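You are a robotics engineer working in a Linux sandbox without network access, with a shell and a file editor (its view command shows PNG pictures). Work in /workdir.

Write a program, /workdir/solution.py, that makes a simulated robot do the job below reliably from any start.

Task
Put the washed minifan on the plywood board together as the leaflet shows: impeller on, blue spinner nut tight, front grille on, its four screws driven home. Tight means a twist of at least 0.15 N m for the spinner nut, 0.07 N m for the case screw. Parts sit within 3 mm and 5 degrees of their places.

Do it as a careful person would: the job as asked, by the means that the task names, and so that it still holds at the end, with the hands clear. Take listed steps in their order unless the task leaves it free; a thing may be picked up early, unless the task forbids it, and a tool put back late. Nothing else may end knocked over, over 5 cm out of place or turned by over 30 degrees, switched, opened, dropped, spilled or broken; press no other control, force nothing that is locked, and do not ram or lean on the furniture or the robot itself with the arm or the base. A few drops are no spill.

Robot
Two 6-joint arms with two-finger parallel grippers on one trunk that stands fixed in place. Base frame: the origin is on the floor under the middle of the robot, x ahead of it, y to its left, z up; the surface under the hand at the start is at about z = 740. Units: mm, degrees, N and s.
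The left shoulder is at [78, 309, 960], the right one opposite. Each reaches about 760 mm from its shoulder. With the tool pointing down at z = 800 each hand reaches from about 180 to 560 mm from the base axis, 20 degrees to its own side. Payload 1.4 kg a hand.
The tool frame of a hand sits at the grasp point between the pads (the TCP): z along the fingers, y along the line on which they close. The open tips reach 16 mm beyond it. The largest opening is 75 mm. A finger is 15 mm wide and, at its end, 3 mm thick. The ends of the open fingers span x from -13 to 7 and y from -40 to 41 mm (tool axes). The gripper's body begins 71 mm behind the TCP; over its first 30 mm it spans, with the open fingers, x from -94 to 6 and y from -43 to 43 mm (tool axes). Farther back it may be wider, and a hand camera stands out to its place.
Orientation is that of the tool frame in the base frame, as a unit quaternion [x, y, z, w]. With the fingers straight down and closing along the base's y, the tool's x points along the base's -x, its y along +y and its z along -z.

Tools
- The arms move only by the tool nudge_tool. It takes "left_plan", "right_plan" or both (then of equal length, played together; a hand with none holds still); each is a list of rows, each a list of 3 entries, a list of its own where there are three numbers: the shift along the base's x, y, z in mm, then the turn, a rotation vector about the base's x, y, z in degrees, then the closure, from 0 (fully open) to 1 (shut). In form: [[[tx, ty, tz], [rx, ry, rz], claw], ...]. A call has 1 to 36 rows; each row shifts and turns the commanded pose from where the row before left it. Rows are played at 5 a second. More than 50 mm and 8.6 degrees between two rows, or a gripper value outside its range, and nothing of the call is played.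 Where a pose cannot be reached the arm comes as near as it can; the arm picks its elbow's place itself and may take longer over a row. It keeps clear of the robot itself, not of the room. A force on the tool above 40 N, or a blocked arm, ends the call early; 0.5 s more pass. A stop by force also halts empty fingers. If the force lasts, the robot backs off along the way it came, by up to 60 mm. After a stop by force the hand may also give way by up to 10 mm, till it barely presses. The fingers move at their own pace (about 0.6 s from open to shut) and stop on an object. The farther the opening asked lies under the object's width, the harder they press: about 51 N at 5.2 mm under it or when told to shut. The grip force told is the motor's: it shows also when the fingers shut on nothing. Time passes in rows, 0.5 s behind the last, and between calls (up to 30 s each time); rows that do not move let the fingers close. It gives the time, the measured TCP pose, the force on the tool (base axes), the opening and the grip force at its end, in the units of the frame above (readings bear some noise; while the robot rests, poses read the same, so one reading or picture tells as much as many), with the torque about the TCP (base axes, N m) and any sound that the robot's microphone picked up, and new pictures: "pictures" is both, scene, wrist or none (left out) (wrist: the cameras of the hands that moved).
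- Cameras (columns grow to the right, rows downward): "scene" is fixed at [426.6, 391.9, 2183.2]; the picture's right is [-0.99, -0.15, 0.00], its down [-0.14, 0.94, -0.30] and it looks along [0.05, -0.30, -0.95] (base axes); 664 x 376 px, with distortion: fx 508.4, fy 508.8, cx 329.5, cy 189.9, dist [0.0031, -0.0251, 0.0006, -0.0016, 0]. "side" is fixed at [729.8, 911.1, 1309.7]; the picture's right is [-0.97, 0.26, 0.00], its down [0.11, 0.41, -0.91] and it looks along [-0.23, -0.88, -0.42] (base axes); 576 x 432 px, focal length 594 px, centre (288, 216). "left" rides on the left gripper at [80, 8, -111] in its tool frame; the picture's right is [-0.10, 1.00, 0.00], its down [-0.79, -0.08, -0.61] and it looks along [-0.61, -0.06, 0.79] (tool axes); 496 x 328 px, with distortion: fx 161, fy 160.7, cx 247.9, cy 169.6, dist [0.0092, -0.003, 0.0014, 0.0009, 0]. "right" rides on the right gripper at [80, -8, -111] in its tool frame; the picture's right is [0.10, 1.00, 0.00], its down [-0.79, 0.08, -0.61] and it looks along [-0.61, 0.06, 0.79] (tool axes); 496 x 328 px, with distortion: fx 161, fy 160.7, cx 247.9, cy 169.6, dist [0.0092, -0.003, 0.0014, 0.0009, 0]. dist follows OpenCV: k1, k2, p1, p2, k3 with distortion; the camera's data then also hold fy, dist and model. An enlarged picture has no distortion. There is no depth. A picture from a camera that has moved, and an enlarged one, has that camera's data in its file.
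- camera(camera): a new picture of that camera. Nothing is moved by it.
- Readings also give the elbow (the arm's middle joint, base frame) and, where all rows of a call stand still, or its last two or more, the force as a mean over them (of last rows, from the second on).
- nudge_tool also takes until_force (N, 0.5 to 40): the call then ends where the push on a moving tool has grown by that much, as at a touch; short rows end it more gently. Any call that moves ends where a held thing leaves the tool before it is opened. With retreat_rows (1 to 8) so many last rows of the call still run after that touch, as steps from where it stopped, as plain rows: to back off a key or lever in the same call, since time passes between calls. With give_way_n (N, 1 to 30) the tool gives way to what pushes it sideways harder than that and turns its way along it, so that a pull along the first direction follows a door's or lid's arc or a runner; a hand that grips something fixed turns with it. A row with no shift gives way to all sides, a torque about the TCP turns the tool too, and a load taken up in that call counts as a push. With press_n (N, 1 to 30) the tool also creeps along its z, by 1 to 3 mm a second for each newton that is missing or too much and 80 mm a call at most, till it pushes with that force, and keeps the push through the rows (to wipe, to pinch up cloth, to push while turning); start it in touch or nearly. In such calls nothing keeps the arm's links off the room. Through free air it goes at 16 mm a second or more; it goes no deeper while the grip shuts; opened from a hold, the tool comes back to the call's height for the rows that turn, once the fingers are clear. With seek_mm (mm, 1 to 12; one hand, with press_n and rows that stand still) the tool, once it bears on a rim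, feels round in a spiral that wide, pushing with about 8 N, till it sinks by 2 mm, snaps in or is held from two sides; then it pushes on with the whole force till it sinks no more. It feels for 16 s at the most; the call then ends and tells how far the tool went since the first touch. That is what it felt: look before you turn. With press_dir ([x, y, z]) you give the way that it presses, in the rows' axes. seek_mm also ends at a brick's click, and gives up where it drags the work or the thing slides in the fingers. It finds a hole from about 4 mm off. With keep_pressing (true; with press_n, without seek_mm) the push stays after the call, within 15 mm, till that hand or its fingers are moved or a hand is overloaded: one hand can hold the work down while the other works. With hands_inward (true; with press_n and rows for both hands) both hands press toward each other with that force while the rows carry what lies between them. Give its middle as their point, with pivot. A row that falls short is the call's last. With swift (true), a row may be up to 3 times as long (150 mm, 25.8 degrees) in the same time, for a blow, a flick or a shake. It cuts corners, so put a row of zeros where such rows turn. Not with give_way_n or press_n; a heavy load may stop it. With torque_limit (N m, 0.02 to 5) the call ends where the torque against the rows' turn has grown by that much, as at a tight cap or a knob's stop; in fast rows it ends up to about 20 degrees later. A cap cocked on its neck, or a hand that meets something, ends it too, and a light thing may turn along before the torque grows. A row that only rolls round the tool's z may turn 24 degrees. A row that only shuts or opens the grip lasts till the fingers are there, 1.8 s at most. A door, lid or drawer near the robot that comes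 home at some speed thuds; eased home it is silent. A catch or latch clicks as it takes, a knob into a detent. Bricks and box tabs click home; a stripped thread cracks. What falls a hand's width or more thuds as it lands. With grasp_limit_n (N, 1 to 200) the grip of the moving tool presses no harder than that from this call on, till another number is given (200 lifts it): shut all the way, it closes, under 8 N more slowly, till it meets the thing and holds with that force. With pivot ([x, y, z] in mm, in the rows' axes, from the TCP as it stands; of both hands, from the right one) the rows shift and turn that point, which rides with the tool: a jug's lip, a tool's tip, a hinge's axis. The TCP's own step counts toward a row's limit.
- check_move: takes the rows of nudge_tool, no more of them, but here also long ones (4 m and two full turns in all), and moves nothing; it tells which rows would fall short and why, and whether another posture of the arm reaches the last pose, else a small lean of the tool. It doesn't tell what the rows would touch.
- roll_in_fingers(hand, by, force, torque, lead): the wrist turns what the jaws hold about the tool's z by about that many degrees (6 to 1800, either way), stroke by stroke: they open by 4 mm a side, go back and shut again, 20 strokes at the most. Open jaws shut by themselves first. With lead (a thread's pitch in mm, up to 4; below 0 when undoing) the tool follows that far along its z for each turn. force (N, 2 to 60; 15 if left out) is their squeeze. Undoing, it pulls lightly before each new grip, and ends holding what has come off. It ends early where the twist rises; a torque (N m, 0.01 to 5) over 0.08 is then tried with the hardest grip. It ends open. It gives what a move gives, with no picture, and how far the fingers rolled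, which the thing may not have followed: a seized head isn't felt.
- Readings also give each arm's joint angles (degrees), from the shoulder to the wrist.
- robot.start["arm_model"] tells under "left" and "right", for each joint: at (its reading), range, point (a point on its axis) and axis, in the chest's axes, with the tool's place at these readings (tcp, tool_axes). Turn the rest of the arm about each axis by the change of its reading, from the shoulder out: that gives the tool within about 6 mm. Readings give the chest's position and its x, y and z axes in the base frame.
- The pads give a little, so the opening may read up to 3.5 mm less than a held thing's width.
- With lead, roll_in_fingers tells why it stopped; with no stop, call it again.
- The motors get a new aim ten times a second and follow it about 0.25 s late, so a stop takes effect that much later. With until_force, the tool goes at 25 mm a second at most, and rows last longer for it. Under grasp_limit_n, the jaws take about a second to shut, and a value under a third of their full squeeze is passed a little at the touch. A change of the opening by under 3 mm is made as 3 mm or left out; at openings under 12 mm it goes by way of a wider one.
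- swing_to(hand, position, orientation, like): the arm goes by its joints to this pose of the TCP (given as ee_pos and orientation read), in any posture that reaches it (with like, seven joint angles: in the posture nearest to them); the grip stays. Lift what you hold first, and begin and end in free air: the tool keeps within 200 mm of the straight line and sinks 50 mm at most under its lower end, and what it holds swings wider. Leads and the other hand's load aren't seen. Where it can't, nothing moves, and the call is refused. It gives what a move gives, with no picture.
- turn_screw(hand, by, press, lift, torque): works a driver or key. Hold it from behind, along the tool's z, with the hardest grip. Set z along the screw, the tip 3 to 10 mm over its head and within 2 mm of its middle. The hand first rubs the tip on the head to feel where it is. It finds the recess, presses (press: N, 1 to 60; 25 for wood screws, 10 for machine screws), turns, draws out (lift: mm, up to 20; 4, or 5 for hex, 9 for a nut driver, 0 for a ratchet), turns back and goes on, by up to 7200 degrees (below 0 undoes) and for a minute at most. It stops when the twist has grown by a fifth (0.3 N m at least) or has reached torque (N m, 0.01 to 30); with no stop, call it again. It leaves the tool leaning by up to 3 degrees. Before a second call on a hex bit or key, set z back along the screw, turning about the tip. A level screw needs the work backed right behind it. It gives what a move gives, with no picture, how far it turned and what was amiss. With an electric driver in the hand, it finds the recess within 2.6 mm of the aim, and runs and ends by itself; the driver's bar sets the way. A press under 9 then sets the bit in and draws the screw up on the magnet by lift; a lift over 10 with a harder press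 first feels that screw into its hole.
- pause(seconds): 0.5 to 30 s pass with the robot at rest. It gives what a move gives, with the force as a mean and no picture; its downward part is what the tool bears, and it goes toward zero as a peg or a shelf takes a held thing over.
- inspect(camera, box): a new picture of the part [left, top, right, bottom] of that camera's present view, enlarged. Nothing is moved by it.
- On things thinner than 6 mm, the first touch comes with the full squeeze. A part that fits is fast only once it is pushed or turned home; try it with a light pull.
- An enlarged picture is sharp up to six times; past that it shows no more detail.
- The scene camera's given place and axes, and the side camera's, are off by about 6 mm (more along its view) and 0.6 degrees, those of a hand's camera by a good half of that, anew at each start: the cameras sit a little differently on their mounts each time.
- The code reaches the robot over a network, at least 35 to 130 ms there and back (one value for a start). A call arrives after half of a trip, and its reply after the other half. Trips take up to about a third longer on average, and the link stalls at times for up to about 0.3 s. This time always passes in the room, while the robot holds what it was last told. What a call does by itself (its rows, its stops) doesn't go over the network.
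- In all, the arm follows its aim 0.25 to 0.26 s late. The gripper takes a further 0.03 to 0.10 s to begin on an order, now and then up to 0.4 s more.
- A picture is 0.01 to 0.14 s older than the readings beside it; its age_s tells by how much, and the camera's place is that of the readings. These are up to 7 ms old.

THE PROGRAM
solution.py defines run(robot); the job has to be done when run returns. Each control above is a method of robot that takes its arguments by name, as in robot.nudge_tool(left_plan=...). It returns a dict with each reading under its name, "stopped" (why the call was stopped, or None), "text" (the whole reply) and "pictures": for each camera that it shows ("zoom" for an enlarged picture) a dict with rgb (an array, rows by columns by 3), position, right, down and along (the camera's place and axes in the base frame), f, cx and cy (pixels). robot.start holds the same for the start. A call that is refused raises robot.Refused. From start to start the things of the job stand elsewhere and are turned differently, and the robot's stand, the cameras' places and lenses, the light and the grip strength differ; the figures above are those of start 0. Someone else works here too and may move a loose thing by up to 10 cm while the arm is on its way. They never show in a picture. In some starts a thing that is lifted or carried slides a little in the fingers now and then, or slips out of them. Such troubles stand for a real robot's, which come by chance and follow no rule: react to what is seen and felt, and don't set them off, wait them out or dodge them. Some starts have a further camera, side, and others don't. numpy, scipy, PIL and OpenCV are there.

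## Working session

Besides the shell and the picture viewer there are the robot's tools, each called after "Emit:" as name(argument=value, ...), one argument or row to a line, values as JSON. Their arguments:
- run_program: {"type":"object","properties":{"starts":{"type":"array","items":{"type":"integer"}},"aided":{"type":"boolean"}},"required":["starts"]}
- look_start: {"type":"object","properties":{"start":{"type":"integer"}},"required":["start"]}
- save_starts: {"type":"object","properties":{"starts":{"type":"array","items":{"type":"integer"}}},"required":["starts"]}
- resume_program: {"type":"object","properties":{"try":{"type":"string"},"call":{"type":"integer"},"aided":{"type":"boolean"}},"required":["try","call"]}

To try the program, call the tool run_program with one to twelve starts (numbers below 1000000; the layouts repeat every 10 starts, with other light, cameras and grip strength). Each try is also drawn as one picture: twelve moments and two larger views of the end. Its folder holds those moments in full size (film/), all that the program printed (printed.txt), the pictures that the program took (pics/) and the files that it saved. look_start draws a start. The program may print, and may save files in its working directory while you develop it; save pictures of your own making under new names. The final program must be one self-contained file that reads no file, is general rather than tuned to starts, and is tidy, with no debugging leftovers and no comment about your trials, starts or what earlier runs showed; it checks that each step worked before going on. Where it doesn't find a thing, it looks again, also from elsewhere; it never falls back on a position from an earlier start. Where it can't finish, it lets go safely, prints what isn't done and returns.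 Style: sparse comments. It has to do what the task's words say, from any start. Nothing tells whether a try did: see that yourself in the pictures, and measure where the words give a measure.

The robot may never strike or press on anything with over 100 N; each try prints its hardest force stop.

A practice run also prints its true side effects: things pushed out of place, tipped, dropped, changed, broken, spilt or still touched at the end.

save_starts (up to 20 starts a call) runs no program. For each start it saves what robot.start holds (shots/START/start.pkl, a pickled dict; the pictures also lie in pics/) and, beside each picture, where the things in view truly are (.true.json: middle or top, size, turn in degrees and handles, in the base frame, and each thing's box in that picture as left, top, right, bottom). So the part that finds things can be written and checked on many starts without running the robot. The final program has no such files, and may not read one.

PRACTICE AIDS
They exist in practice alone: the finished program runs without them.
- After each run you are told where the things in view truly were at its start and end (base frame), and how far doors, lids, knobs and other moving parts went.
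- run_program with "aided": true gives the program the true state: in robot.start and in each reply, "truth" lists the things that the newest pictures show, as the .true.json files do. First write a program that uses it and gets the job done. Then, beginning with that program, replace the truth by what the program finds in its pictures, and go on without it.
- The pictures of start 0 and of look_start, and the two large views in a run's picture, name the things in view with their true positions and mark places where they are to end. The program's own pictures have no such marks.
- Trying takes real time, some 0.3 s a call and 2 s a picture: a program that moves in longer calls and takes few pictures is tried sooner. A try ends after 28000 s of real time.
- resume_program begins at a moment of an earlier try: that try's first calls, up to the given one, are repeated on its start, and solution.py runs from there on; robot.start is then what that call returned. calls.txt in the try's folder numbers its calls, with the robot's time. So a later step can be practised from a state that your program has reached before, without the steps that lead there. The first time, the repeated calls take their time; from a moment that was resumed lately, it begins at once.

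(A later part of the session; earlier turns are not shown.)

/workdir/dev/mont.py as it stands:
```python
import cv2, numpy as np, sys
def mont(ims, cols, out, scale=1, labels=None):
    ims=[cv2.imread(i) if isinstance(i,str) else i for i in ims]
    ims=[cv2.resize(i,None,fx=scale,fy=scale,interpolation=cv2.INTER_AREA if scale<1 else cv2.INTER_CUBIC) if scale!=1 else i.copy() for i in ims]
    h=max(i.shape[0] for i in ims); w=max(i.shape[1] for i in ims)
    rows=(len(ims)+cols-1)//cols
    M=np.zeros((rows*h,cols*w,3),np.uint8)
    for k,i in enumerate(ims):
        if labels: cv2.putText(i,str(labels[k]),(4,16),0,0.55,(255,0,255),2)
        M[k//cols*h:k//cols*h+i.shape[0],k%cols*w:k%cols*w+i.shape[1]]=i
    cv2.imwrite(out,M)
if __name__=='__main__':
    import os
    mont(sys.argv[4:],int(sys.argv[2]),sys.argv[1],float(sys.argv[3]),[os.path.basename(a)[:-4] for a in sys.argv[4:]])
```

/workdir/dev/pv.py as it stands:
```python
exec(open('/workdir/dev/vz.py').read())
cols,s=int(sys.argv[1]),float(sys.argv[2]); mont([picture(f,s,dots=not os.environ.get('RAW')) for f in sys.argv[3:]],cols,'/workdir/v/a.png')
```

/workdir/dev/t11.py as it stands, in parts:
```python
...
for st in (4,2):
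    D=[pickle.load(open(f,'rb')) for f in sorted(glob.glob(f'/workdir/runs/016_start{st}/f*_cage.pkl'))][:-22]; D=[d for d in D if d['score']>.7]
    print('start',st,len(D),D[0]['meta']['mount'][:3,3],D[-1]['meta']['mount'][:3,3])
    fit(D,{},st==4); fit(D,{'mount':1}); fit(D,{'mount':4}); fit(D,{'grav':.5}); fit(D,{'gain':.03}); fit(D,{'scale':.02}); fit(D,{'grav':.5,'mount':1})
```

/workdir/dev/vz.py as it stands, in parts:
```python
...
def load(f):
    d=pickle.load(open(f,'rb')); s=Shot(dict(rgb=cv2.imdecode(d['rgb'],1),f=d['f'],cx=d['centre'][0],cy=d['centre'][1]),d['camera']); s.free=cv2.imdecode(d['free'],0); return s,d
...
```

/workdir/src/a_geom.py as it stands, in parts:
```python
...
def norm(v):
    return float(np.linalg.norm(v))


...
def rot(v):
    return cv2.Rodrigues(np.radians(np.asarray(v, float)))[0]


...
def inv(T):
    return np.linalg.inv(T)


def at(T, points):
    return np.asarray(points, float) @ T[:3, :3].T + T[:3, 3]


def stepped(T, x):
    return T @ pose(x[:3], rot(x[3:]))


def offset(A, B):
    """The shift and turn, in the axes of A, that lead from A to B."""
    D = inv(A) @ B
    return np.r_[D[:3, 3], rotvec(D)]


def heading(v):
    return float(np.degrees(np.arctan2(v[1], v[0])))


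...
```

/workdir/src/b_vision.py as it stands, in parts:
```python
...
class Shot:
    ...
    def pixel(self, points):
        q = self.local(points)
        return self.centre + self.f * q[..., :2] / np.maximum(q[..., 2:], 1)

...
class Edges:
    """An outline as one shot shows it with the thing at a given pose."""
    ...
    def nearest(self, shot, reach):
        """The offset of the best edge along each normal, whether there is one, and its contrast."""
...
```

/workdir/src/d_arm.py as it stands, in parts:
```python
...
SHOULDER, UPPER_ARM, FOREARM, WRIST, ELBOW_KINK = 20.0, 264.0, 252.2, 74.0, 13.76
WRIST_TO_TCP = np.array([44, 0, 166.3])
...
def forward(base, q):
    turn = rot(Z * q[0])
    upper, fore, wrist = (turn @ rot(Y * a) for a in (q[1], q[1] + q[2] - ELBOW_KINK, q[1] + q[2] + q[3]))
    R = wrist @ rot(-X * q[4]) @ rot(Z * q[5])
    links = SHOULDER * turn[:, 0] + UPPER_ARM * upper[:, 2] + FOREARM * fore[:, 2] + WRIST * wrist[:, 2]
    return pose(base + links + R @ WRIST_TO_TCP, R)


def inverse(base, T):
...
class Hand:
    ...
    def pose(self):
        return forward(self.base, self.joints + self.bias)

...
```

```bash
cd /workdir && sed -i "s/if d\['score'\]>.7\]/if d['score']>.7][1:]/; s/fit(D,{},st==4)/fit(D,{})/; s/fit(D,{'grav':.5,'mount':1})/fit(D,{'grav':.5,'mount':1}); fit(D,{'grav':.5,'mount':1,'scale':.02},st==4)/" dev/t11.py && python3 dev/t11.py
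```

```text
start 4 15 [  78.36   -7.27 -108.83] [  78.36   -7.27 -108.83]
{} rms [4.05 4.2  2.85 0.14 0.28 0.21] cost 714
   bias [  0.03   1.05   7.21 -13.86   0.4    2.35] board [640.31  28.04 800.51] mount [-0. -0. -0. -0.  0.  0.] grav [ 0.  0. -0. -0. -0.  0.] scale -0.000 [ 0.  0. -0.  0. -0. -0.]
{'mount': 1} rms [4.39 3.48 2.79 0.16 0.27 0.21] cost 673
   bias [  0.03   0.95   7.19 -13.77   0.3    1.52] board [640.23  26.93 799.56] mount [-3.49 -2.85 -0.64 -0.19  0.5   0.68] grav [ 0.  0. -0. -0.  0. -0.] scale -0.000 [-0.  0. -0.  0. -0.  0.]
{'mount': 4} rms [4.42 3.44 2.79 0.17 0.27 0.21] cost 671
   bias [  0.03   0.95   7.24 -13.82   0.3    1.23] board [640.29  26.82 798.68] mount [-3.16 -3.59 -0.59 -0.2   0.37  0.92] grav [-0.  0. -0. -0.  0. -0.] scale -0.000 [-0.  0. -0.  0. -0.  0.]
{'grav': 0.5} rms [3.19 4.14 2.49 0.19 0.26 0.19] cost 581
   bias [  0.03  -3.03   7.32 -12.6    0.39   2.37] board [634.12  24.4  809.85] mount [-0. -0. -0. -0.  0.  0.] grav [-0.    0.19  0.26 -0.67  0.82 -0.  ] scale -0.000 [ 0.  0.  0.  0. -0.  0.]
{'gain': 0.03} rms [2.03 3.74 1.68 0.15 0.33 0.25] cost 401
   bias [  0.03  -1.7    6.97 -11.29   0.38   2.35] board [632.23  23.28 822.69] mount [-0. -0.  0.  0.  0.  0.] grav [-0.  0.  0.  0. -0. -0.] scale -0.000 [2.38 5.89 4.03 4.12 0.56 1.26]
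{'scale': 0.02} rms [2.89 4.23 3.02 0.14 0.29 0.21] cost 604
   bias [  0.03   0.6    4.67 -10.61   0.39   2.33] board [633.08  23.87 817.26] mount [-0.  0.  0. -0.  0.  0.] grav [-0.  0. -0. -0. -0.  0.] scale -0.021 [-0.  0. -0.  0.  0. -0.]
{'grav': 0.5, 'mount': 1} rms [3.33 3.46 2.39 0.17 0.3  0.2 ] cost 518
   bias [  0.03  -3.96   7.37 -11.6    0.29   1.49] board [630.46  21.   820.85] mount [-4.16  3.2  -4.58  0.01  0.53  0.75] grav [ 0.    0.22  0.17 -0.78  0.13 -0.  ] scale -0.000 [ 0.  0.  0.  0. -0.  0.]
{'grav': 0.5, 'mount': 1, 'scale': 0.02} rms [1.66 2.78 1.61 0.17 0.23 0.22] cost 270
   bias [ 0.03 -3.65  7.32 -9.11  0.25  1.42] board [628.06  19.08 830.88] mount [-4.39 -6.49  8.64 -0.03  0.56  0.79] grav [ 0.    0.17 -0.36 -0.26 -0.18  0.  ] scale -0.052 [-0.  0. -0. -0. -0.  0.]
[[ -2.19   3.92  -3.28   0.02  -0.12  -0.19  41.26  47.61  53.47  47.55 -28.88  30.54]
 [  0.58   1.48  -1.63   0.1    0.23  -0.09  30.33  12.08  95.3   33.43  -1.24  -1.01]
 [ -0.5   -0.82   0.44  -0.11  -0.08   0.22  22.25  52.63  39.62  58.66  19.49 -27.65]
 [  2.44  -2.29   2.2   -0.19  -0.02  -0.05  30.11  57.13  26.95  66.94  -0.69  -1.59]
 [  0.69  -3.68   0.7    0.23  -0.33   0.24  50.16  67.24  26.76  63.09 -55.13  53.22]
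 [  0.37  -4.24   1.43   0.15   0.16   0.42  10.89  63.03  28.66  66.59  49.15 -57.58]
 [ -1.37   3.29   0.82  -0.39   0.07  -0.23  30.46  34.32  54.96  61.9   -0.5   -1.56]
 [  2.74   1.07   0.51   0.3    0.6   -0.16  30.76  -7.72 115.19  28.46  -1.35  -1.57]
 [ -3.66   1.19  -2.14  -0.12  -0.43  -0.37  62.22  38.14  52.35  76.22 -47.54  61.64]
 [  1.08   2.82  -0.86  -0.16  -0.02  -0.02  -2.95  33.64  60.48  72.07  47.01 -66.01]
 [ -0.17   0.6   -0.86  -0.01  -0.12  -0.    29.93  58.15  35.92  51.75  -0.89  -1.9 ]
 [  1.93  -4.92   2.91  -0.03   0.14   0.02  38.95  60.09  24.74  68.54 -24.59  30.15]
 [ -0.14  -2.53   1.13  -0.14  -0.08   0.38  21.    53.97  35.14  62.99  23.38 -33.41]
 [ -0.97   1.91  -0.96  -0.06  -0.06  -0.05  30.27  53.96  41.8   49.59  -0.62  -1.9 ]
 [ -0.84   2.21  -0.45  -0.     0.04  -0.11  30.26  53.65  42.73  49.25  -0.67  -1.89]]
start 2 16 [  79.55   -6.63 -112.77] [  78.43  -12.34 -108.06]
{} rms [ 1.56  1.46  2.36  0.54  0.34 21.8 ] cost 169320
   bias [-0.02  0.67 -0.04 -0.32  1.96  0.22] board [537.82  85.71 835.34] mount [-0. -0. -0. -0. -0.  0.] grav [-0.  0. -0. -0.  0.  0.] scale -0.000 [ 0.  0.  0. -0. -0. -0.]
{'mount': 1} rms [ 1.26  1.43  2.54  0.68  0.19 21.79] cost 169252
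   bias [-0.04  0.43 -0.01 -0.07  1.86 -0.52] board [537.3   83.42 840.5 ] mount [-3.49  0.39 -2.87 -0.58  0.38  0.54] grav [-0. -0. -0.  0.  0.  0.] scale -0.000 [ 0.  0.  0. -0. -0. -0.]
{'mount': 4} rms [ 1.26  1.44  2.55  0.69  0.19 21.79] cost 169249
   bias [-0.04  0.43 -0.08  0.    1.86 -0.45] board [537.19  83.32 841.28] mount [-3.9   0.76 -3.07 -0.6   0.46  0.49] grav [ 0. -0. -0.  0.  0. -0.] scale -0.000 [ 0.  0.  0. -0. -0. -0.]
{'grav': 0.5} rms [ 1.75  1.15  2.39  0.47  0.46 21.8 ] cost 169289
   bias [-0.02 -0.42 -0.86  0.21  1.9   0.19] board [535.1   83.12 837.39] mount [-0.  0.  0. -0.  0.  0.] grav [0.   0.07 0.14 0.5  0.92 0.  ] scale -0.000 [ 0.  0.  0.  0. -0. -0.]
{'gain': 0.03} rms [ 7.71  8.19  5.67  1.22  0.85 21.37] cost 165915
   bias [-0.09 -7.45 -9.57 16.58  2.1   0.55] board [485.38  64.82 935.59] mount [ 0.  0.  0. -0.  0. -0.] grav [-0. -0. -0. -0. -0. -0.] scale 0.000 [18.24 12.36  8.25  7.58  4.42  5.24]
{'scale': 0.02} rms [ 1.74  1.14  2.32  0.56  0.33 21.8 ] cost 169312
   bias [-0.03  0.56 -0.74  0.54  1.95  0.25] board [535.89  83.93 839.99] mount [-0.  0.  0. -0.  0.  0.] grav [ 0. -0. -0.  0.  0. -0.] scale -0.006 [ 0.  0. -0. -0. -0. -0.]
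{'grav': 0.5, 'mount': 1} rms [ 1.59  1.14  2.51  0.69  0.3  21.77] cost 168956
   bias [-0.03 -0.77  0.3   1.54  1.73 -0.49] board [534.44  81.07 845.17] mount [-3.37 -1.38  4.04 -2.74  0.17  0.37] grav [-0.    0.09 -0.34  3.47  6.58 -0.  ] scale -0.000 [ 0.  0. -0. -0. -0.  0.]
{'grav': 0.5, 'mount': 1, 'scale': 0.02} rms [ 1.6   1.04  2.5   0.7   0.3  21.77] cost 168954
   bias [-0.05 -0.76  0.34  1.68  1.73 -0.47] board [534.24  80.65 845.07] mount [-3.31 -2.53  5.16 -2.73  0.17  0.37] grav [-0.    0.09 -0.37  3.42  6.54  0.  ] scale -0.004 [ 0.  0. -0. -0. -0.  0.]
```

```bash
cd /workdir && cat > dev/t12.py <<'E'
exec(open('/workdir/dev/vz.py').read())
for st,B in ((4,pose((620,22,841),rot(Z*-135))),(2,pose((539,78,841),rot(Z*-76)))):
    D=[pickle.load(open(f,'rb')) for f in sorted(glob.glob(f'/workdir/runs/016_start{st}/f*_cage.pkl'))][:-22]; D=[d for d in D if d['score']>.7 and norm(d['meta']['mount']-D[-1]['meta']['mount'])<1e-6]
    rows=[]
    for d in D:
        m=d['meta']; H=B@inv(d['pose'])@m['hand']; Rd=forward(m['base'],m['joints'])
        rows.append(np.r_[m['joints'],inverse(m['base'],H)-m['joints'],H[:3,3]-Rd[:3,3],offset(Rd,H)[3:]])
    rows=np.array(rows); print(st,m['base']); print(rows[np.argsort(rows[:,2])].round(1))
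E
python3 dev/t12.py
```

```text
4 [  59.8 -300.2  960. ]
[[ 38.9  60.1  24.7  68.5 -24.6  30.2   0.5  -4.    8.3  -9.3  -0.2   3.3   9.3  15.9   4.8  -2.5  -4.    4.9]
 [ 50.2  67.2  26.8  63.1 -55.1  53.2   0.8  -2.    4.2  -5.9  -0.4   4.6   2.8  16.6   2.9  -2.2  -1.6   7.2]
 [ 30.1  57.1  27.   66.9  -0.7  -1.6   0.5  -4.6   9.   -9.9  -0.2   3.1  10.3  13.4   7.1  -0.   -5.5   2.7]
 [ 10.9  63.   28.7  66.6  49.2 -57.6  -0.2  -5.1  10.3 -10.9  -0.1   3.1  10.4   1.1   4.5   3.3  -2.   -1.2]
 [ 21.   54.   35.1  63.   23.4 -33.4   0.2  -5.2   9.7 -10.3  -0.3   3.2   8.5   6.3   8.1   2.9  -4.4   0.7]
 [ 29.9  58.2  35.9  51.7  -0.9  -1.9   0.5  -4.9   9.4 -10.1  -0.2   3.1   6.1  11.8   9.8  -0.1  -5.6   2.8]
 [ 22.3  52.6  39.6  58.7  19.5 -27.7   0.3  -5.3   9.7 -10.2  -0.2   3.2   6.2   7.2   8.5   2.4  -4.8   1. ]
 [ 30.3  54.   41.8  49.6  -0.6  -1.9   0.7  -5.    9.2  -9.8  -0.4   3.2   3.1  12.2  10.8  -0.   -5.6   2.7]
 [ 30.3  53.7  42.7  49.2  -0.7  -1.9   0.7  -4.8   8.8  -9.6  -0.3   3.2   2.9  12.3  10.1  -0.1  -5.5   2.7]
 [ 62.2  38.1  52.4  76.2 -47.5  61.6   3.4  -2.6   3.3  -3.3  -1.1   7.  -18.3  21.1   7.1  -3.6  -2.    6.7]
 [ 41.3  47.6  53.5  47.6 -28.9  30.5   1.6  -5.    8.1  -8.1  -0.8   4.   -6.1  15.4  11.9  -2.8  -4.2   5.3]
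 [ 30.5  34.3  55.   61.9  -0.5  -1.6   1.6  -5.9   8.6  -8.5  -0.9   3.7  -4.7  13.3  11.5   0.   -5.8   2.5]
 [ -2.9  33.6  60.5  72.1  47.  -66.   -0.6  -6.6   9.   -7.9   0.2   1.9  -4.9  -3.2   9.6   3.8  -1.8  -1.8]
 [ 30.3  12.1  95.3  33.4  -1.2  -1.    1.7  -5.6   5.5  -6.   -1.1   3.8  -9.5   9.1  18.3  -0.1  -6.1   2.7]
 [ 30.8  -7.7 115.2  28.5  -1.4  -1.6   2.6  -5.7   3.6  -4.   -1.8   4.2 -11.4   9.8  20.1  -0.1  -6.1   2.6]]
2 [  60.  -300.1  960. ]
[[ 40.7  57.3  29.8  62.3  -3.3   1.9  -1.   -1.7   3.4  -1.6   2.6  -2.1   0.3  -4.8  -1.2  -2.1   0.2  -1.3]
 [ 40.7  57.1  30.   62.2  -3.4   2.   -1.   -1.5   2.8  -1.2   2.7  -2.2   0.6  -4.9  -0.5  -2.2   0.2  -1.3]
 [ 58.3  56.4  37.3  63.7 -48.3  61.4  -0.8  -2.6   5.6  -3.6   2.5  -2.7  -0.3  -5.   -6.   -1.    1.9  -1.7]
 [ 48.4  49.7  39.9  62.1 -24.   35.2  -0.7  -1.7   3.5  -1.9   2.5  -2.3  -1.8  -3.3  -3.   -1.7   1.3  -1.7]
 [ 47.7  49.6  40.   61.7 -21.9  32.9  -0.9  -1.6   3.1  -1.6   2.6  -2.3  -0.5  -4.5  -1.9  -1.8   1.2  -1.5]
 [ 40.5  47.5  41.4  61.2  -3.1   2.6  -0.8  -1.3   2.3  -1.    2.7  -2.2  -1.8  -2.8  -0.2  -2.3   0.1  -1.6]
 [ 23.1  50.   45.1  62.7  37.9 -56.5  -1.    0.6  -1.6   1.9   2.6  -2.6   0.4  -2.9   4.1  -1.4  -1.8  -1.3]
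 [ 40.6  47.9  51.   45.9  -3.5   2.4  -0.8  -1.    1.7  -0.6   2.7  -2.2  -1.6  -3.2  -0.4  -2.3   0.2  -1.6]
 [ 32.1  43.1  51.4  55.9  17.4 -30.2  -1.1  -0.4   0.4   0.4   2.7  -2.2   0.3  -4.3   1.8  -1.9  -1.1  -1.2]
 [ 31.7  42.4  52.8  55.3  18.7 -31.9  -0.9  -0.2   0.2   0.6   2.6  -2.1  -0.8  -2.8   1.3  -2.   -0.9  -1.2]
 [ 40.7  31.8  54.4  63.6  -3.3   2.5  -0.7  -1.    1.4  -0.4   2.7  -2.2  -2.6  -2.1   0.7  -2.3   0.   -1.6]
 [ 76.1  29.3  66.   69.3 -50.8  71.3  -0.1  -1.6   3.4  -1.8   2.   -2.   -5.1  -5.1  -7.6  -0.6   1.9  -1.9]
 [  2.7  22.6  76.2  65.4  45.6 -68.4  -1.5   0.8  -1.9   2.2   2.8  -3.    2.4  -4.2   7.4  -0.5  -2.4  -1.2]
 [ 41.    0.5 107.9  26.4  -3.2   2.3  -1.2  -0.9   0.7   0.3   3.   -2.4  -2.5  -3.9   0.5  -2.2   0.2  -1.6]
 [ 42.4 -20.8 126.   24.7  -5.3   3.4  -1.4  -1.2   0.7   0.4   3.3  -2.6  -2.9  -3.8  -0.   -2.2   0.1  -1.6]]
```

```bash
cd /workdir && cat > dev/t13.py <<'E'
exec(open('/workdir/dev/vz.py').read())
from scipy.optimize import least_squares
for st in (4,2):
    fs=sorted(glob.glob(f'/workdir/runs/016_start{st}/f*_cage.pkl'))
    for f in fs[-34:-22:2]:
        s,d=load(f); T=d['pose']; f0=s.f; c0=s.centre.copy(); k=0
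        for it in range(3):
            e=Edges(s,cage,T); a,found,con=e.nearest(s,2.); tgt=e.pixel+e.normal*a[:,None]
            def res(x):
                s.f=f0*(1+x[6]/100); return (((s.pixel(at(stepped(T,x[:6]),e.points))-tgt)*e.normal).sum(1)*e.weight)[found]
            r=least_squares(res,np.r_[np.zeros(6),k],loss='cauchy',f_scale=.4); T=stepped(T,r.x[:6]); k=r.x[6]; s.f=f0*(1+k/100)
        print(st,os.path.basename(f),'f %.0f'%f0,'%.2f'%d['score'],'focal %+.1f%%'%k,'mad %.2f'%np.median(abs(r.fun)),'range %.0f'%norm(s.camera[:3,3]-T[:3,3]))
E
python3 dev/t13.py; for k in 0 2 4 14; do python3 -c "
import json;j=json.load(open('/workdir/shots/$k/pics/000_right.json'));print({k:j[k] for k in j if k not in('right','down','along')})"; done; RAW=1 python3 dev/pv.py 3 1 runs/016_start4/f009_cage.pkl runs/016_start4/f013_cage.pkl runs/016_start4/f016_cage.pkl
```

```text
4 f009_cage.pkl f 234 0.85 focal -0.4% mad 0.19 range 260
4 f011_cage.pkl f 224 0.79 focal +0.2% mad 0.27 range 268
4 f013_cage.pkl f 386 0.86 focal +0.3% mad 0.19 range 457
4 f015_cage.pkl f 384 0.85 focal +0.1% mad 0.22 range 452
4 f017_cage.pkl f 234 0.84 focal -0.8% mad 0.18 range 258
4 f019_cage.pkl f 270 0.84 focal -0.1% mad 0.18 range 225
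2 f011_cage.pkl f 240 0.91 focal -0.1% mad 0.12 range 269
2 f013_cage.pkl f 230 0.88 focal -0.2% mad 0.13 range 270
2 f015_cage.pkl f 387 0.86 focal -0.3% mad 0.14 range 451
2 f017_cage.pkl f 387 0.88 focal -0.1% mad 0.14 range 452
2 f019_cage.pkl f 236 0.92 focal +0.2% mad 0.11 range 269
2 f021_cage.pkl f 282 0.91 focal -0.1% mad 0.11 range 230
{'position': [250.7, -223.5, 1115.1], 'f': 161.0, 'cx': 247.9, 'cy': 169.6, 'fy': 160.7, 'dist': [0.0092, -0.003, 0.0014, 0.0009, 0], 'model': 'radial', 'age_s': 0.033}
{'position': [210.5, -172.2, 1115.2], 'f': 161.0, 'cx': 247.9, 'cy': 169.6, 'fy': 160.7, 'dist': [0.0092, -0.003, 0.0014, 0.0009, 0], 'model': 'radial', 'age_s': 0.026}
{'position': [215.2, -164.2, 1136.4], 'f': 161.0, 'cx': 247.9, 'cy': 169.6, 'fy': 160.7, 'dist': [0.0092, -0.003, 0.0014, 0.0009, 0], 'model': 'radial', 'age_s': 0.041}
{'position': [215.8, -162.8, 1115.5], 'f': 161.0, 'cx': 247.9, 'cy': 169.6, 'fy': 160.7, 'dist': [0.0092, -0.003, 0.0014, 0.0009, 0], 'model': 'radial', 'age_s': 0.018}
```

View /workdir/v/a.png

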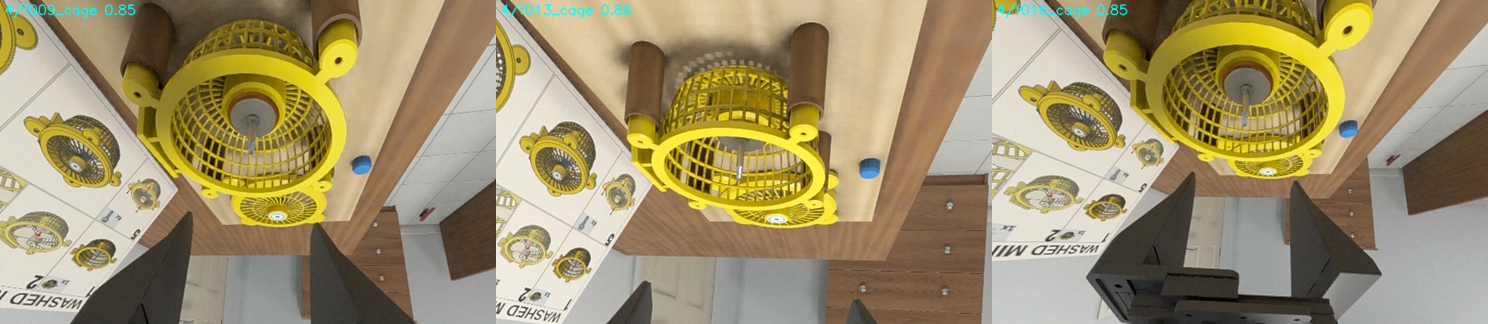

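```bash
cd /workdir && python3 - <<'E'
import json,glob
for k in range(20):
    S={}
    for f in glob.glob(f'shots/{k}/pics/*.true.json'):
        j=json.load(open(f)); L=[v for v in j.values() if isinstance(v,list)][0]
        for t in L: S[t['name']]=(t['size'],t['foot_top_z'])
    if k<10 or k==14: print(k,[S.get(n) for n in ('motor cage','front grille','fan impeller','fan board','spinner nut')])
E
```

```text
0 [([184.0, 201.0, 87.0], [754.0, 841.0]), ([203.0, 203.0, 39.0], [754.0, 793.0]), ([135.0, 135.0, 30.0], [754.0, 784.0]), ([740.0, 330.0, 81.0], [740.0, 821.0]), ([28.0, 27.0, 19.0], [754.0, 773.0])]
1 [([184.0, 201.0, 87.0], [754.0, 841.0]), ([203.0, 203.0, 39.0], [754.0, 793.0]), ([135.0, 135.0, 30.0], [754.0, 784.0]), ([740.0, 330.0, 81.0], [740.0, 821.0]), ([28.0, 27.0, 19.0], [754.0, 773.0])]
2 [([184.0, 201.0, 87.0], [754.0, 841.0]), ([203.0, 203.0, 39.0], [754.0, 793.0]), ([135.0, 135.0, 30.0], [754.0, 784.0]), ([740.0, 330.0, 81.0], [740.0, 821.0]), ([28.0, 27.0, 19.0], [754.0, 773.0])]
3 [None, ([203.0, 203.0, 39.0], [754.0, 793.0]), ([135.0, 135.0, 30.0], [754.0, 784.0]), None, ([28.0, 27.0, 19.0], [754.0, 773.0])]
4 [([184.0, 201.0, 87.0], [754.0, 841.0]), ([203.0, 203.0, 39.0], [754.0, 793.0]), ([135.0, 135.0, 30.0], [754.0, 784.0]), None, ([28.0, 27.0, 19.0], [754.0, 773.0])]
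5 [([184.0, 201.0, 87.0], [754.0, 841.0]), ([203.0, 203.0, 39.0], [754.0, 793.0]), ([135.0, 135.0, 30.0], [754.0, 784.0]), ([740.0, 330.0, 81.0], [740.0, 821.0]), ([28.0, 27.0, 19.0], [754.0, 773.0])]
6 [([184.0, 201.0, 87.0], [754.0, 841.0]), ([203.0, 203.0, 39.0], [754.0, 793.0]), ([135.0, 135.0, 30.0], [754.0, 784.0]), None, ([28.0, 27.0, 19.0], [754.0, 773.0])]
7 [([184.0, 201.0, 87.0], [754.0, 841.0]), ([203.0, 203.0, 39.0], [754.0, 793.0]), ([135.0, 135.0, 30.0], [754.0, 784.0]), ([740.0, 330.0, 81.0], [740.0, 821.0]), ([28.0, 27.0, 19.0], [754.0, 773.0])]
8 [([184.0, 201.0, 87.0], [754.0, 841.0]), ([203.0, 203.0, 39.0], [754.0, 793.0]), ([135.0, 135.0, 30.0], [754.0, 784.0]), ([740.0, 330.0, 81.0], [740.0, 821.0]), ([28.0, 27.0, 19.0], [754.0, 773.0])]
9 [None, ([203.0, 203.0, 39.0], [754.0, 793.0]), ([135.0, 135.0, 30.0], [754.0, 784.0]), None, ([28.0, 27.0, 19.0], [754.0, 773.0])]
14 [([184.0, 201.0, 87.0], [754.0, 841.0]), ([203.0, 203.0, 39.0], [754.0, 793.0]), ([135.0, 135.0, 30.0], [754.0, 784.0]), ([740.0, 330.0, 81.0], [740.0, 821.0]), ([28.0, 27.0, 19.0], [754.0, 773.0])]
```

```bash
cd /workdir && cat > dev/t11.py <<'E'
exec(open('/workdir/dev/vz.py').read())
from scipy.optimize import least_squares
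def fwd(base,q,L):
    turn = rot(Z * q[0])
    upper, fore, wrist = (turn @ rot(Y * a) for a in (q[1], q[1] + q[2] - ELBOW_KINK, q[1] + q[2] + q[3]))
    R = wrist @ rot(-X * q[4]) @ rot(Z * q[5])
    return pose(base + (SHOULDER+L[0]) * turn[:, 0] + (UPPER_ARM+L[1]) * upper[:, 2] + (FOREARM+L[2]) * fore[:, 2] + (WRIST+L[3]) * wrist[:, 2] + R @ WRIST_TO_TCP, R)
def fit(D,use,show=False):
    base=D[0]['meta']['base']; B0=D[-1]['pose']; mount=D[-1]['meta']['mount']
    rel=[inv(d['camera'])@d['pose'] for d in D]
    blocks=dict(bias=[5]*6,board=[200,200,30,.1,.1,90],mount=[10,10,10,2,2,2],L=[20]*4,blend=[1],pitchx=[1],gain=[.1]*6,quad=[.1]*6,world=[5,5,5],about=[5,5,5])
    sig=np.concatenate([np.array(v,float)*(1 if k in use or k in('bias','board') else 0) for k,v in blocks.items()]); idx=np.flatnonzero(sig)
    B0=pose(B0[:3,3]*(X+Y)+841*Z,rot(Z*heading(B0[:3,0])))
    def un(z):
        x=np.zeros(len(sig)); x[idx]=z*sig[idx]; return dict(zip(blocks,np.split(x,np.cumsum([len(v) for v in blocks.values()]))))
    def raw(z):
        p=un(z); out=[]
        for d,r in zip(D,rel):
            q=d['meta']['joints']; dq=q-[30,40,70,30,0,0]
            T=fwd(base,q+p['bias']+p['gain']*dq+p['quad']*dq**2/50,p['L']); T[:3,3]+=p['blend'][0]*(forward(base,q)-T)[:3,3]
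            T[:3,:3]=rot(rot(Z*q[0])@p['about'])@rot(p['world'])@T[:3,:3]
            out.append(offset(stepped(B0,p['board']),T@stepped(mount,p['mount'])@r))
        return np.array(out)
    r=least_squares(lambda z:np.r_[(raw(z)/[.7,.7,.7,.15,.15,.15]).ravel(),z],np.zeros(len(idx))); p=un(r.x)
    print(use,'rms',raw(r.x).std(0),'cost %.0f'%r.cost,'board',stepped(B0,p['board'])[:3,3]); print('    ',{k:p[k] for k in ['bias',*use]})
    if show: print(np.c_[raw(r.x),[d['meta']['joints'] for d in D]])
for st in (4,2):
    D=[pickle.load(open(f,'rb')) for f in sorted(glob.glob(f'/workdir/runs/016_start{st}/f*_cage.pkl'))][:-22]; D=[d for d in D if d['score']>.7 and norm(d['meta']['mount']-D[-1]['meta']['mount'])<1e-6]
    print('start',st,len(D))
    for use in ([],['L'],['blend'],['world'],['about'],['gain','quad'],['L','mount']): fit(D,use)
E
python3 dev/t11.py | sed 's/array//g'
```

```text
start 4 15
[] rms [4.09 4.18 2.81 0.14 0.28 0.21] cost 698 board [639.59  29.42 797.98]
     {'bias': ([  0.16,   1.12,   7.64, -14.33,   0.41,   2.35])}
['L'] rms [2.35 3.65 1.65 0.14 0.29 0.2 ] cost 382 board [641.96  30.69 828.33]
     {'bias': ([ 0.16, -0.2 ,  2.84, -8.1 ,  0.38,  2.31]), 'L': ([ 0.3 , 15.13, -7.68, 11.2 ])}
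['blend'] rms [4.41 3.5  2.84 0.14 0.27 0.21] cost 668 board [ 721.3  -199.74  800.06]
     {'bias': ([-20.1 ,   1.05,   6.93, -13.49,   0.34,   2.38]), 'blend': ([-0.05])}
['world'] rms [4.42 3.72 2.73 0.14 0.27 0.21] cost 677 board [639.06  30.51 797.89]
     {'bias': ([  0.15,   1.12,   7.67, -14.33,   0.48,   2.47]), 'world': ([-0.13, -0.18,  0.66])}
['about'] rms [4.35 3.68 2.87 0.14 0.27 0.21] cost 676 board [639.72  31.05 799.57]
     {'bias': ([  0.15,   1.05,   7.51, -14.46,   0.52,   2.38]), 'about': ([-0.19,  0.38,  0.59])}
['gain', 'quad'] rms [1.64 2.72 1.74 0.25 0.26 0.23] cost 269 board [627.17  25.63 826.3 ]
     {'bias': ([ 0.14, -3.09,  8.08, -9.83,  0.97,  2.09]), 'gain': ([ 0.03,  0.06,  0.01, -0.09,  0.01,  0.02]), 'quad': ([ 0.04,  0.03, -0.03,  0.11, -0.02,  0.01])}
['L', 'mount'] rms [1.78 2.82 1.33 0.2  0.27 0.21] cost 260 board [659.15  38.26 792.44]
     {'bias': ([  0.17,  -0.46,   5.37, -10.41,   0.26,   1.13]), 'L': ([ 5.17, 16.97, -3.21, 17.85]), 'mount': ([ -3.44, -24.27,   8.06,  -0.33,   0.43,   0.99])}
start 2 15
[] rms [1.03 0.8  0.69 0.14 0.06 0.16] cost 59 board [536.53  88.46 831.52]
     {'bias': ([-0.06,  0.66,  0.92, -1.29,  2.68, -1.47])}
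['L'] rms [0.98 0.74 0.6  0.14 0.07 0.16] cost 54 board [536.68  88.53 838.61]
     {'bias': ([-0.05,  0.7 ,  0.05, -0.47,  2.68, -1.47]), 'L': ([ 0.33,  0.88,  1.23, -3.2 ])}
['blend'] rms [1.07 0.82 0.61 0.12 0.08 0.16] cost 52 board [542.82  80.43 830.48]
     {'bias': ([-0.82,  0.47,  0.73, -0.92,  2.44, -1.46]), 'blend': ([-0.47])}
['world'] rms [1.15 0.74 0.63 0.12 0.05 0.17] cost 53 board [535.99  89.16 831.23]
     {'bias': ([-0.06,  0.64,  1.05, -1.33,  3.01, -1.16]), 'world': ([-0.36, -0.52,  0.18])}
['about'] rms [1.08 0.76 0.66 0.12 0.09 0.17] cost 55 board [535.91  89.14 831.44]
     {'bias': ([-0.06,  0.65,  0.94, -1.29,  3.04, -1.44]), 'about': ([-0.45, -0.02, -0.01])}
['gain', 'quad'] rms [1.   0.67 0.54 0.1  0.08 0.12] cost 44 board [535.2   87.83 839.65]
     {'bias': ([-0.06,  0.22, -0.03,  0.03,  2.64, -1.45]), 'gain': ([ 0.01,  0.01,  0.01,  0.01,  0.  , -0.  ]), 'quad': ([-0.  ,  0.  ,  0.  , -0.01,  0.  , -0.  ])}
['L', 'mount'] rms [0.95 0.56 0.64 0.12 0.07 0.16] cost 48 board [540.22  92.14 832.98]
     {'bias': ([-0.06,  0.52,  0.62, -0.88,  2.69, -1.28]), 'L': ([ 1.93,  1.72,  2.78, -2.47]), 'mount': ([ 0.22, -4.88,  2.49, -0.13,  0.13, -0.18])}
```

```bash
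cd /workdir && grep -v "^#" runs/008_start4/log.txt | grep -v "score 0.[2345]" | cut -c1-150 | head -30; cat dev/t2.py | head -40; cat dev/e5.py
```

```text
room -8.0
room -8.0
room 27.559850736341495
    f001_cage score 0.87 n 357 off [ 2.7   2.08 12.09  2.93 -1.14  0.28] 2.2s
bias [-0.37  0.3   0.13  1.98  2.26  0.86] board [  0.95 -10.8   -0.49   0.02  -0.01   0.37] [ 1.07  0.86  1.31  1.31  1.11  2.17 10.03  5.82  4.6   0
room 18.219794147185333
    f002_cage score 0.84 n 343 off [ 3.53  0.95  0.83 -0.11 -0.17  0.01] 0.4s
bias [-0.39 -0.75  1.    2.3   2.25  0.8 ] board [  4.3  -13.99   3.94  -0.1   -0.13   0.39] [0.97 0.69 1.19 0.9  0.22 0.28 9.83 3.97 4.17 0.18 0.18 0
room -8.0
room -8.0
room -8.0
room 10.00975389728275
    f003_cage score 0.85 n 319 off [25.78 -6.23 -9.87 -0.41 -4.36  2.12] 1.1s
bias [-0.23  0.3  -0.16 -4.81  1.01  1.28] board [ 0.22  1.29  1.36  0.   -0.02  1.49] [ 1.04  0.83  1.33  1.35  1.3   2.    5.66 10.4   4.62  0.2   0
exec(open('/workdir/dev/vz.py').read())
C=pose((79.45,-6.5,-112.7),rot([-30.57,-27.72,81.08]))
ZO=np.array([13,-3,-11,-22,-38.]); ZI=np.array([15,2,-8,-20,-34.])
def curves(P,gap):
    out=[]
    for sg in (-1,1):
        O=np.c_[P[:5],sg*(gap/2+P[5:10]),ZO]; I=np.c_[P[10:15],sg*(gap/2+P[17:22]),ZI]
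        for k in range(4):
            out.append((O[k],O[k+1],8,sg*Y))
            if gap>25: out.append((I[k],I[k+1],6,-sg*Y))
        if gap>40: out.append((I[0]*[0,1,1]+[4,0,0],I[0],6,-sg*Y))
        out.append((np.array([P[15],sg*(gap/2+1),P[16]]),np.array([P[15],sg*(gap/2+2),P[16]]),4,Z))
    return out
def model(P,gap):
    def m(o):
        for a,b,n,w in curves(P,gap): o.line(a+(b-a)*.1,b-(b-a)*.1,n,w,'dark')
    return m
def pts(P,gap): return np.concatenate([np.linspace(a+(b-a)*.1,b-(b-a)*.1,n) for a,b,n,w in curves(P,gap)])
P=np.array([6,6,6,6,6, 2.8,5.7,7.1,11.5,19.5, -6,-14,-22,-32,-44, 6,15., 0,0,0,.5,1])
S=[7,0,4,13]; D={st:[pickle.load(open(f'runs/007_start{st}/tips{j}.pkl','rb')) for j in range(5)] for st in S}
off={}
for st in S:
    d=D[st][1]; s=Shot(d['pic'],C); F=Fit(s,model(P,d['gap']),np.eye(4),(3,.3),8); print(st,F.score,offset(np.eye(4),F.pose)); off[st]=offset(np.eye(4),F.pose)
x=np.r_[P,np.concatenate([off[s] for s in S])]
for reach in (10,8,6,4,3,2,2):
    obs=[]
    for i,st in enumerate(S):
        for d in D[st]:
            s=Shot(d['pic'],C); s.sees=lambda p:np.ones(p.shape[:-1],bool); e=Edges(s,model(x[:22],d['gap']),stepped(np.eye(4),x[22+6*i:28+6*i])); a,f,g=e.nearest(s,reach)
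            f&=(e.pixel[:,0]>3)&(e.pixel[:,0]<492)&(e.pixel[:,1]<320)
            obs.append((i,d['gap'],s,e.pixel+a[:,None]*e.normal,e.normal,f))
    def res(x):
        r=[(((s.pixel(at(stepped(np.eye(4),x[22+6*i:28+6*i]),pts(x[:22],gap)))-px)*n).sum(1)*f) for i,gap,s,px,n,f in obs]
        return np.concatenate(r+[x[22:]/np.tile([2.5]*3+[.3]*3,4),[(x[16]-15.5)*2,(x[:5].mean()-6)*2,(x[15]-x[0])*3],np.diff(x[:5])/2])
    r=least_squares(res,x,loss='soft_l1',f_scale=.4); x=r.x; print(reach,np.median(abs(r.fun[r.fun!=0])),(r.fun!=0).mean())
print(x[:5],x[5:10],x[10:15],x[15:17],x[17:22]); print(x[22:].reshape(-1,6))
ims=[overlay(Shot(D[st][j]['pic'],C),[(model(x[:22],D[st][j]['gap']),stepped(np.eye(4),x[22+6*i:28+6*i]))],1.5,.7) for i,st,j in [(0,7,0),(3,13,2)]]
mont(ims,2,'v/a.png')
import time
def run(robot):
    t0=time.time()
    A=Arm(robot,'right'); th=truth(robot.start)
    im=th['fan impeller']; Rb=rot([0,0,im['yaw']]); c=np.array(im['centre'])+Rb@[-210,-74,0]; c[2]=841
    pickle.dump((c,im['yaw']),open('truth.pk','wb'))
    b=c-BASE['right']; yaw=np.degrees(np.arctan2(b[1],b[0])); e=rot([0,0,yaw])[:,0]
    p=robot.start['pictures']['scene']
    if abs(p['position'][1]+719.8)<1:
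        for j,y in enumerate([0,-30,60]):
            A.go(A.cp,tool(y),claw=[0,1,1][j],still=2)
            d=A.p+[0,0,25]-p['position']; u=p['cx']+p['f']*(d@p['right'])/(d@p['along']); v=p['cy']+p['f']*(d@p['down'])/(d@p['along'])
            A.snap(f'fing{j}',[int(u-100),int(v-56),int(u+100),int(v+56)],cam='scene')
        A.claw=0
    for j,cl in enumerate([0,.3,.6,.85,1]):
        A.go(claw=cl,still=2); A.snap(f'tips{j}',[180,125,316,215])
    A.claw=0
    k=0
    for D,z,lean,sw in [(420,990,50,[0,-50,-25,0,25,50,25,0,-25,-50]),(560,985,50,[-50,-25,0,25,50,0,-50]),(450,900,15,[-50,0,50,0,-50])]:
        for s in sw:
            P=BASE['right']+e*D; P[2]=z; R=tool(yaw+s,lean)
            if ik('right',P,R)[1]<0: print('far'); continue
            A.go(P,R,still=1); zoom(A,f'c{k:02d}',c,140); k+=1
    print('real',time.time()-t0)
```

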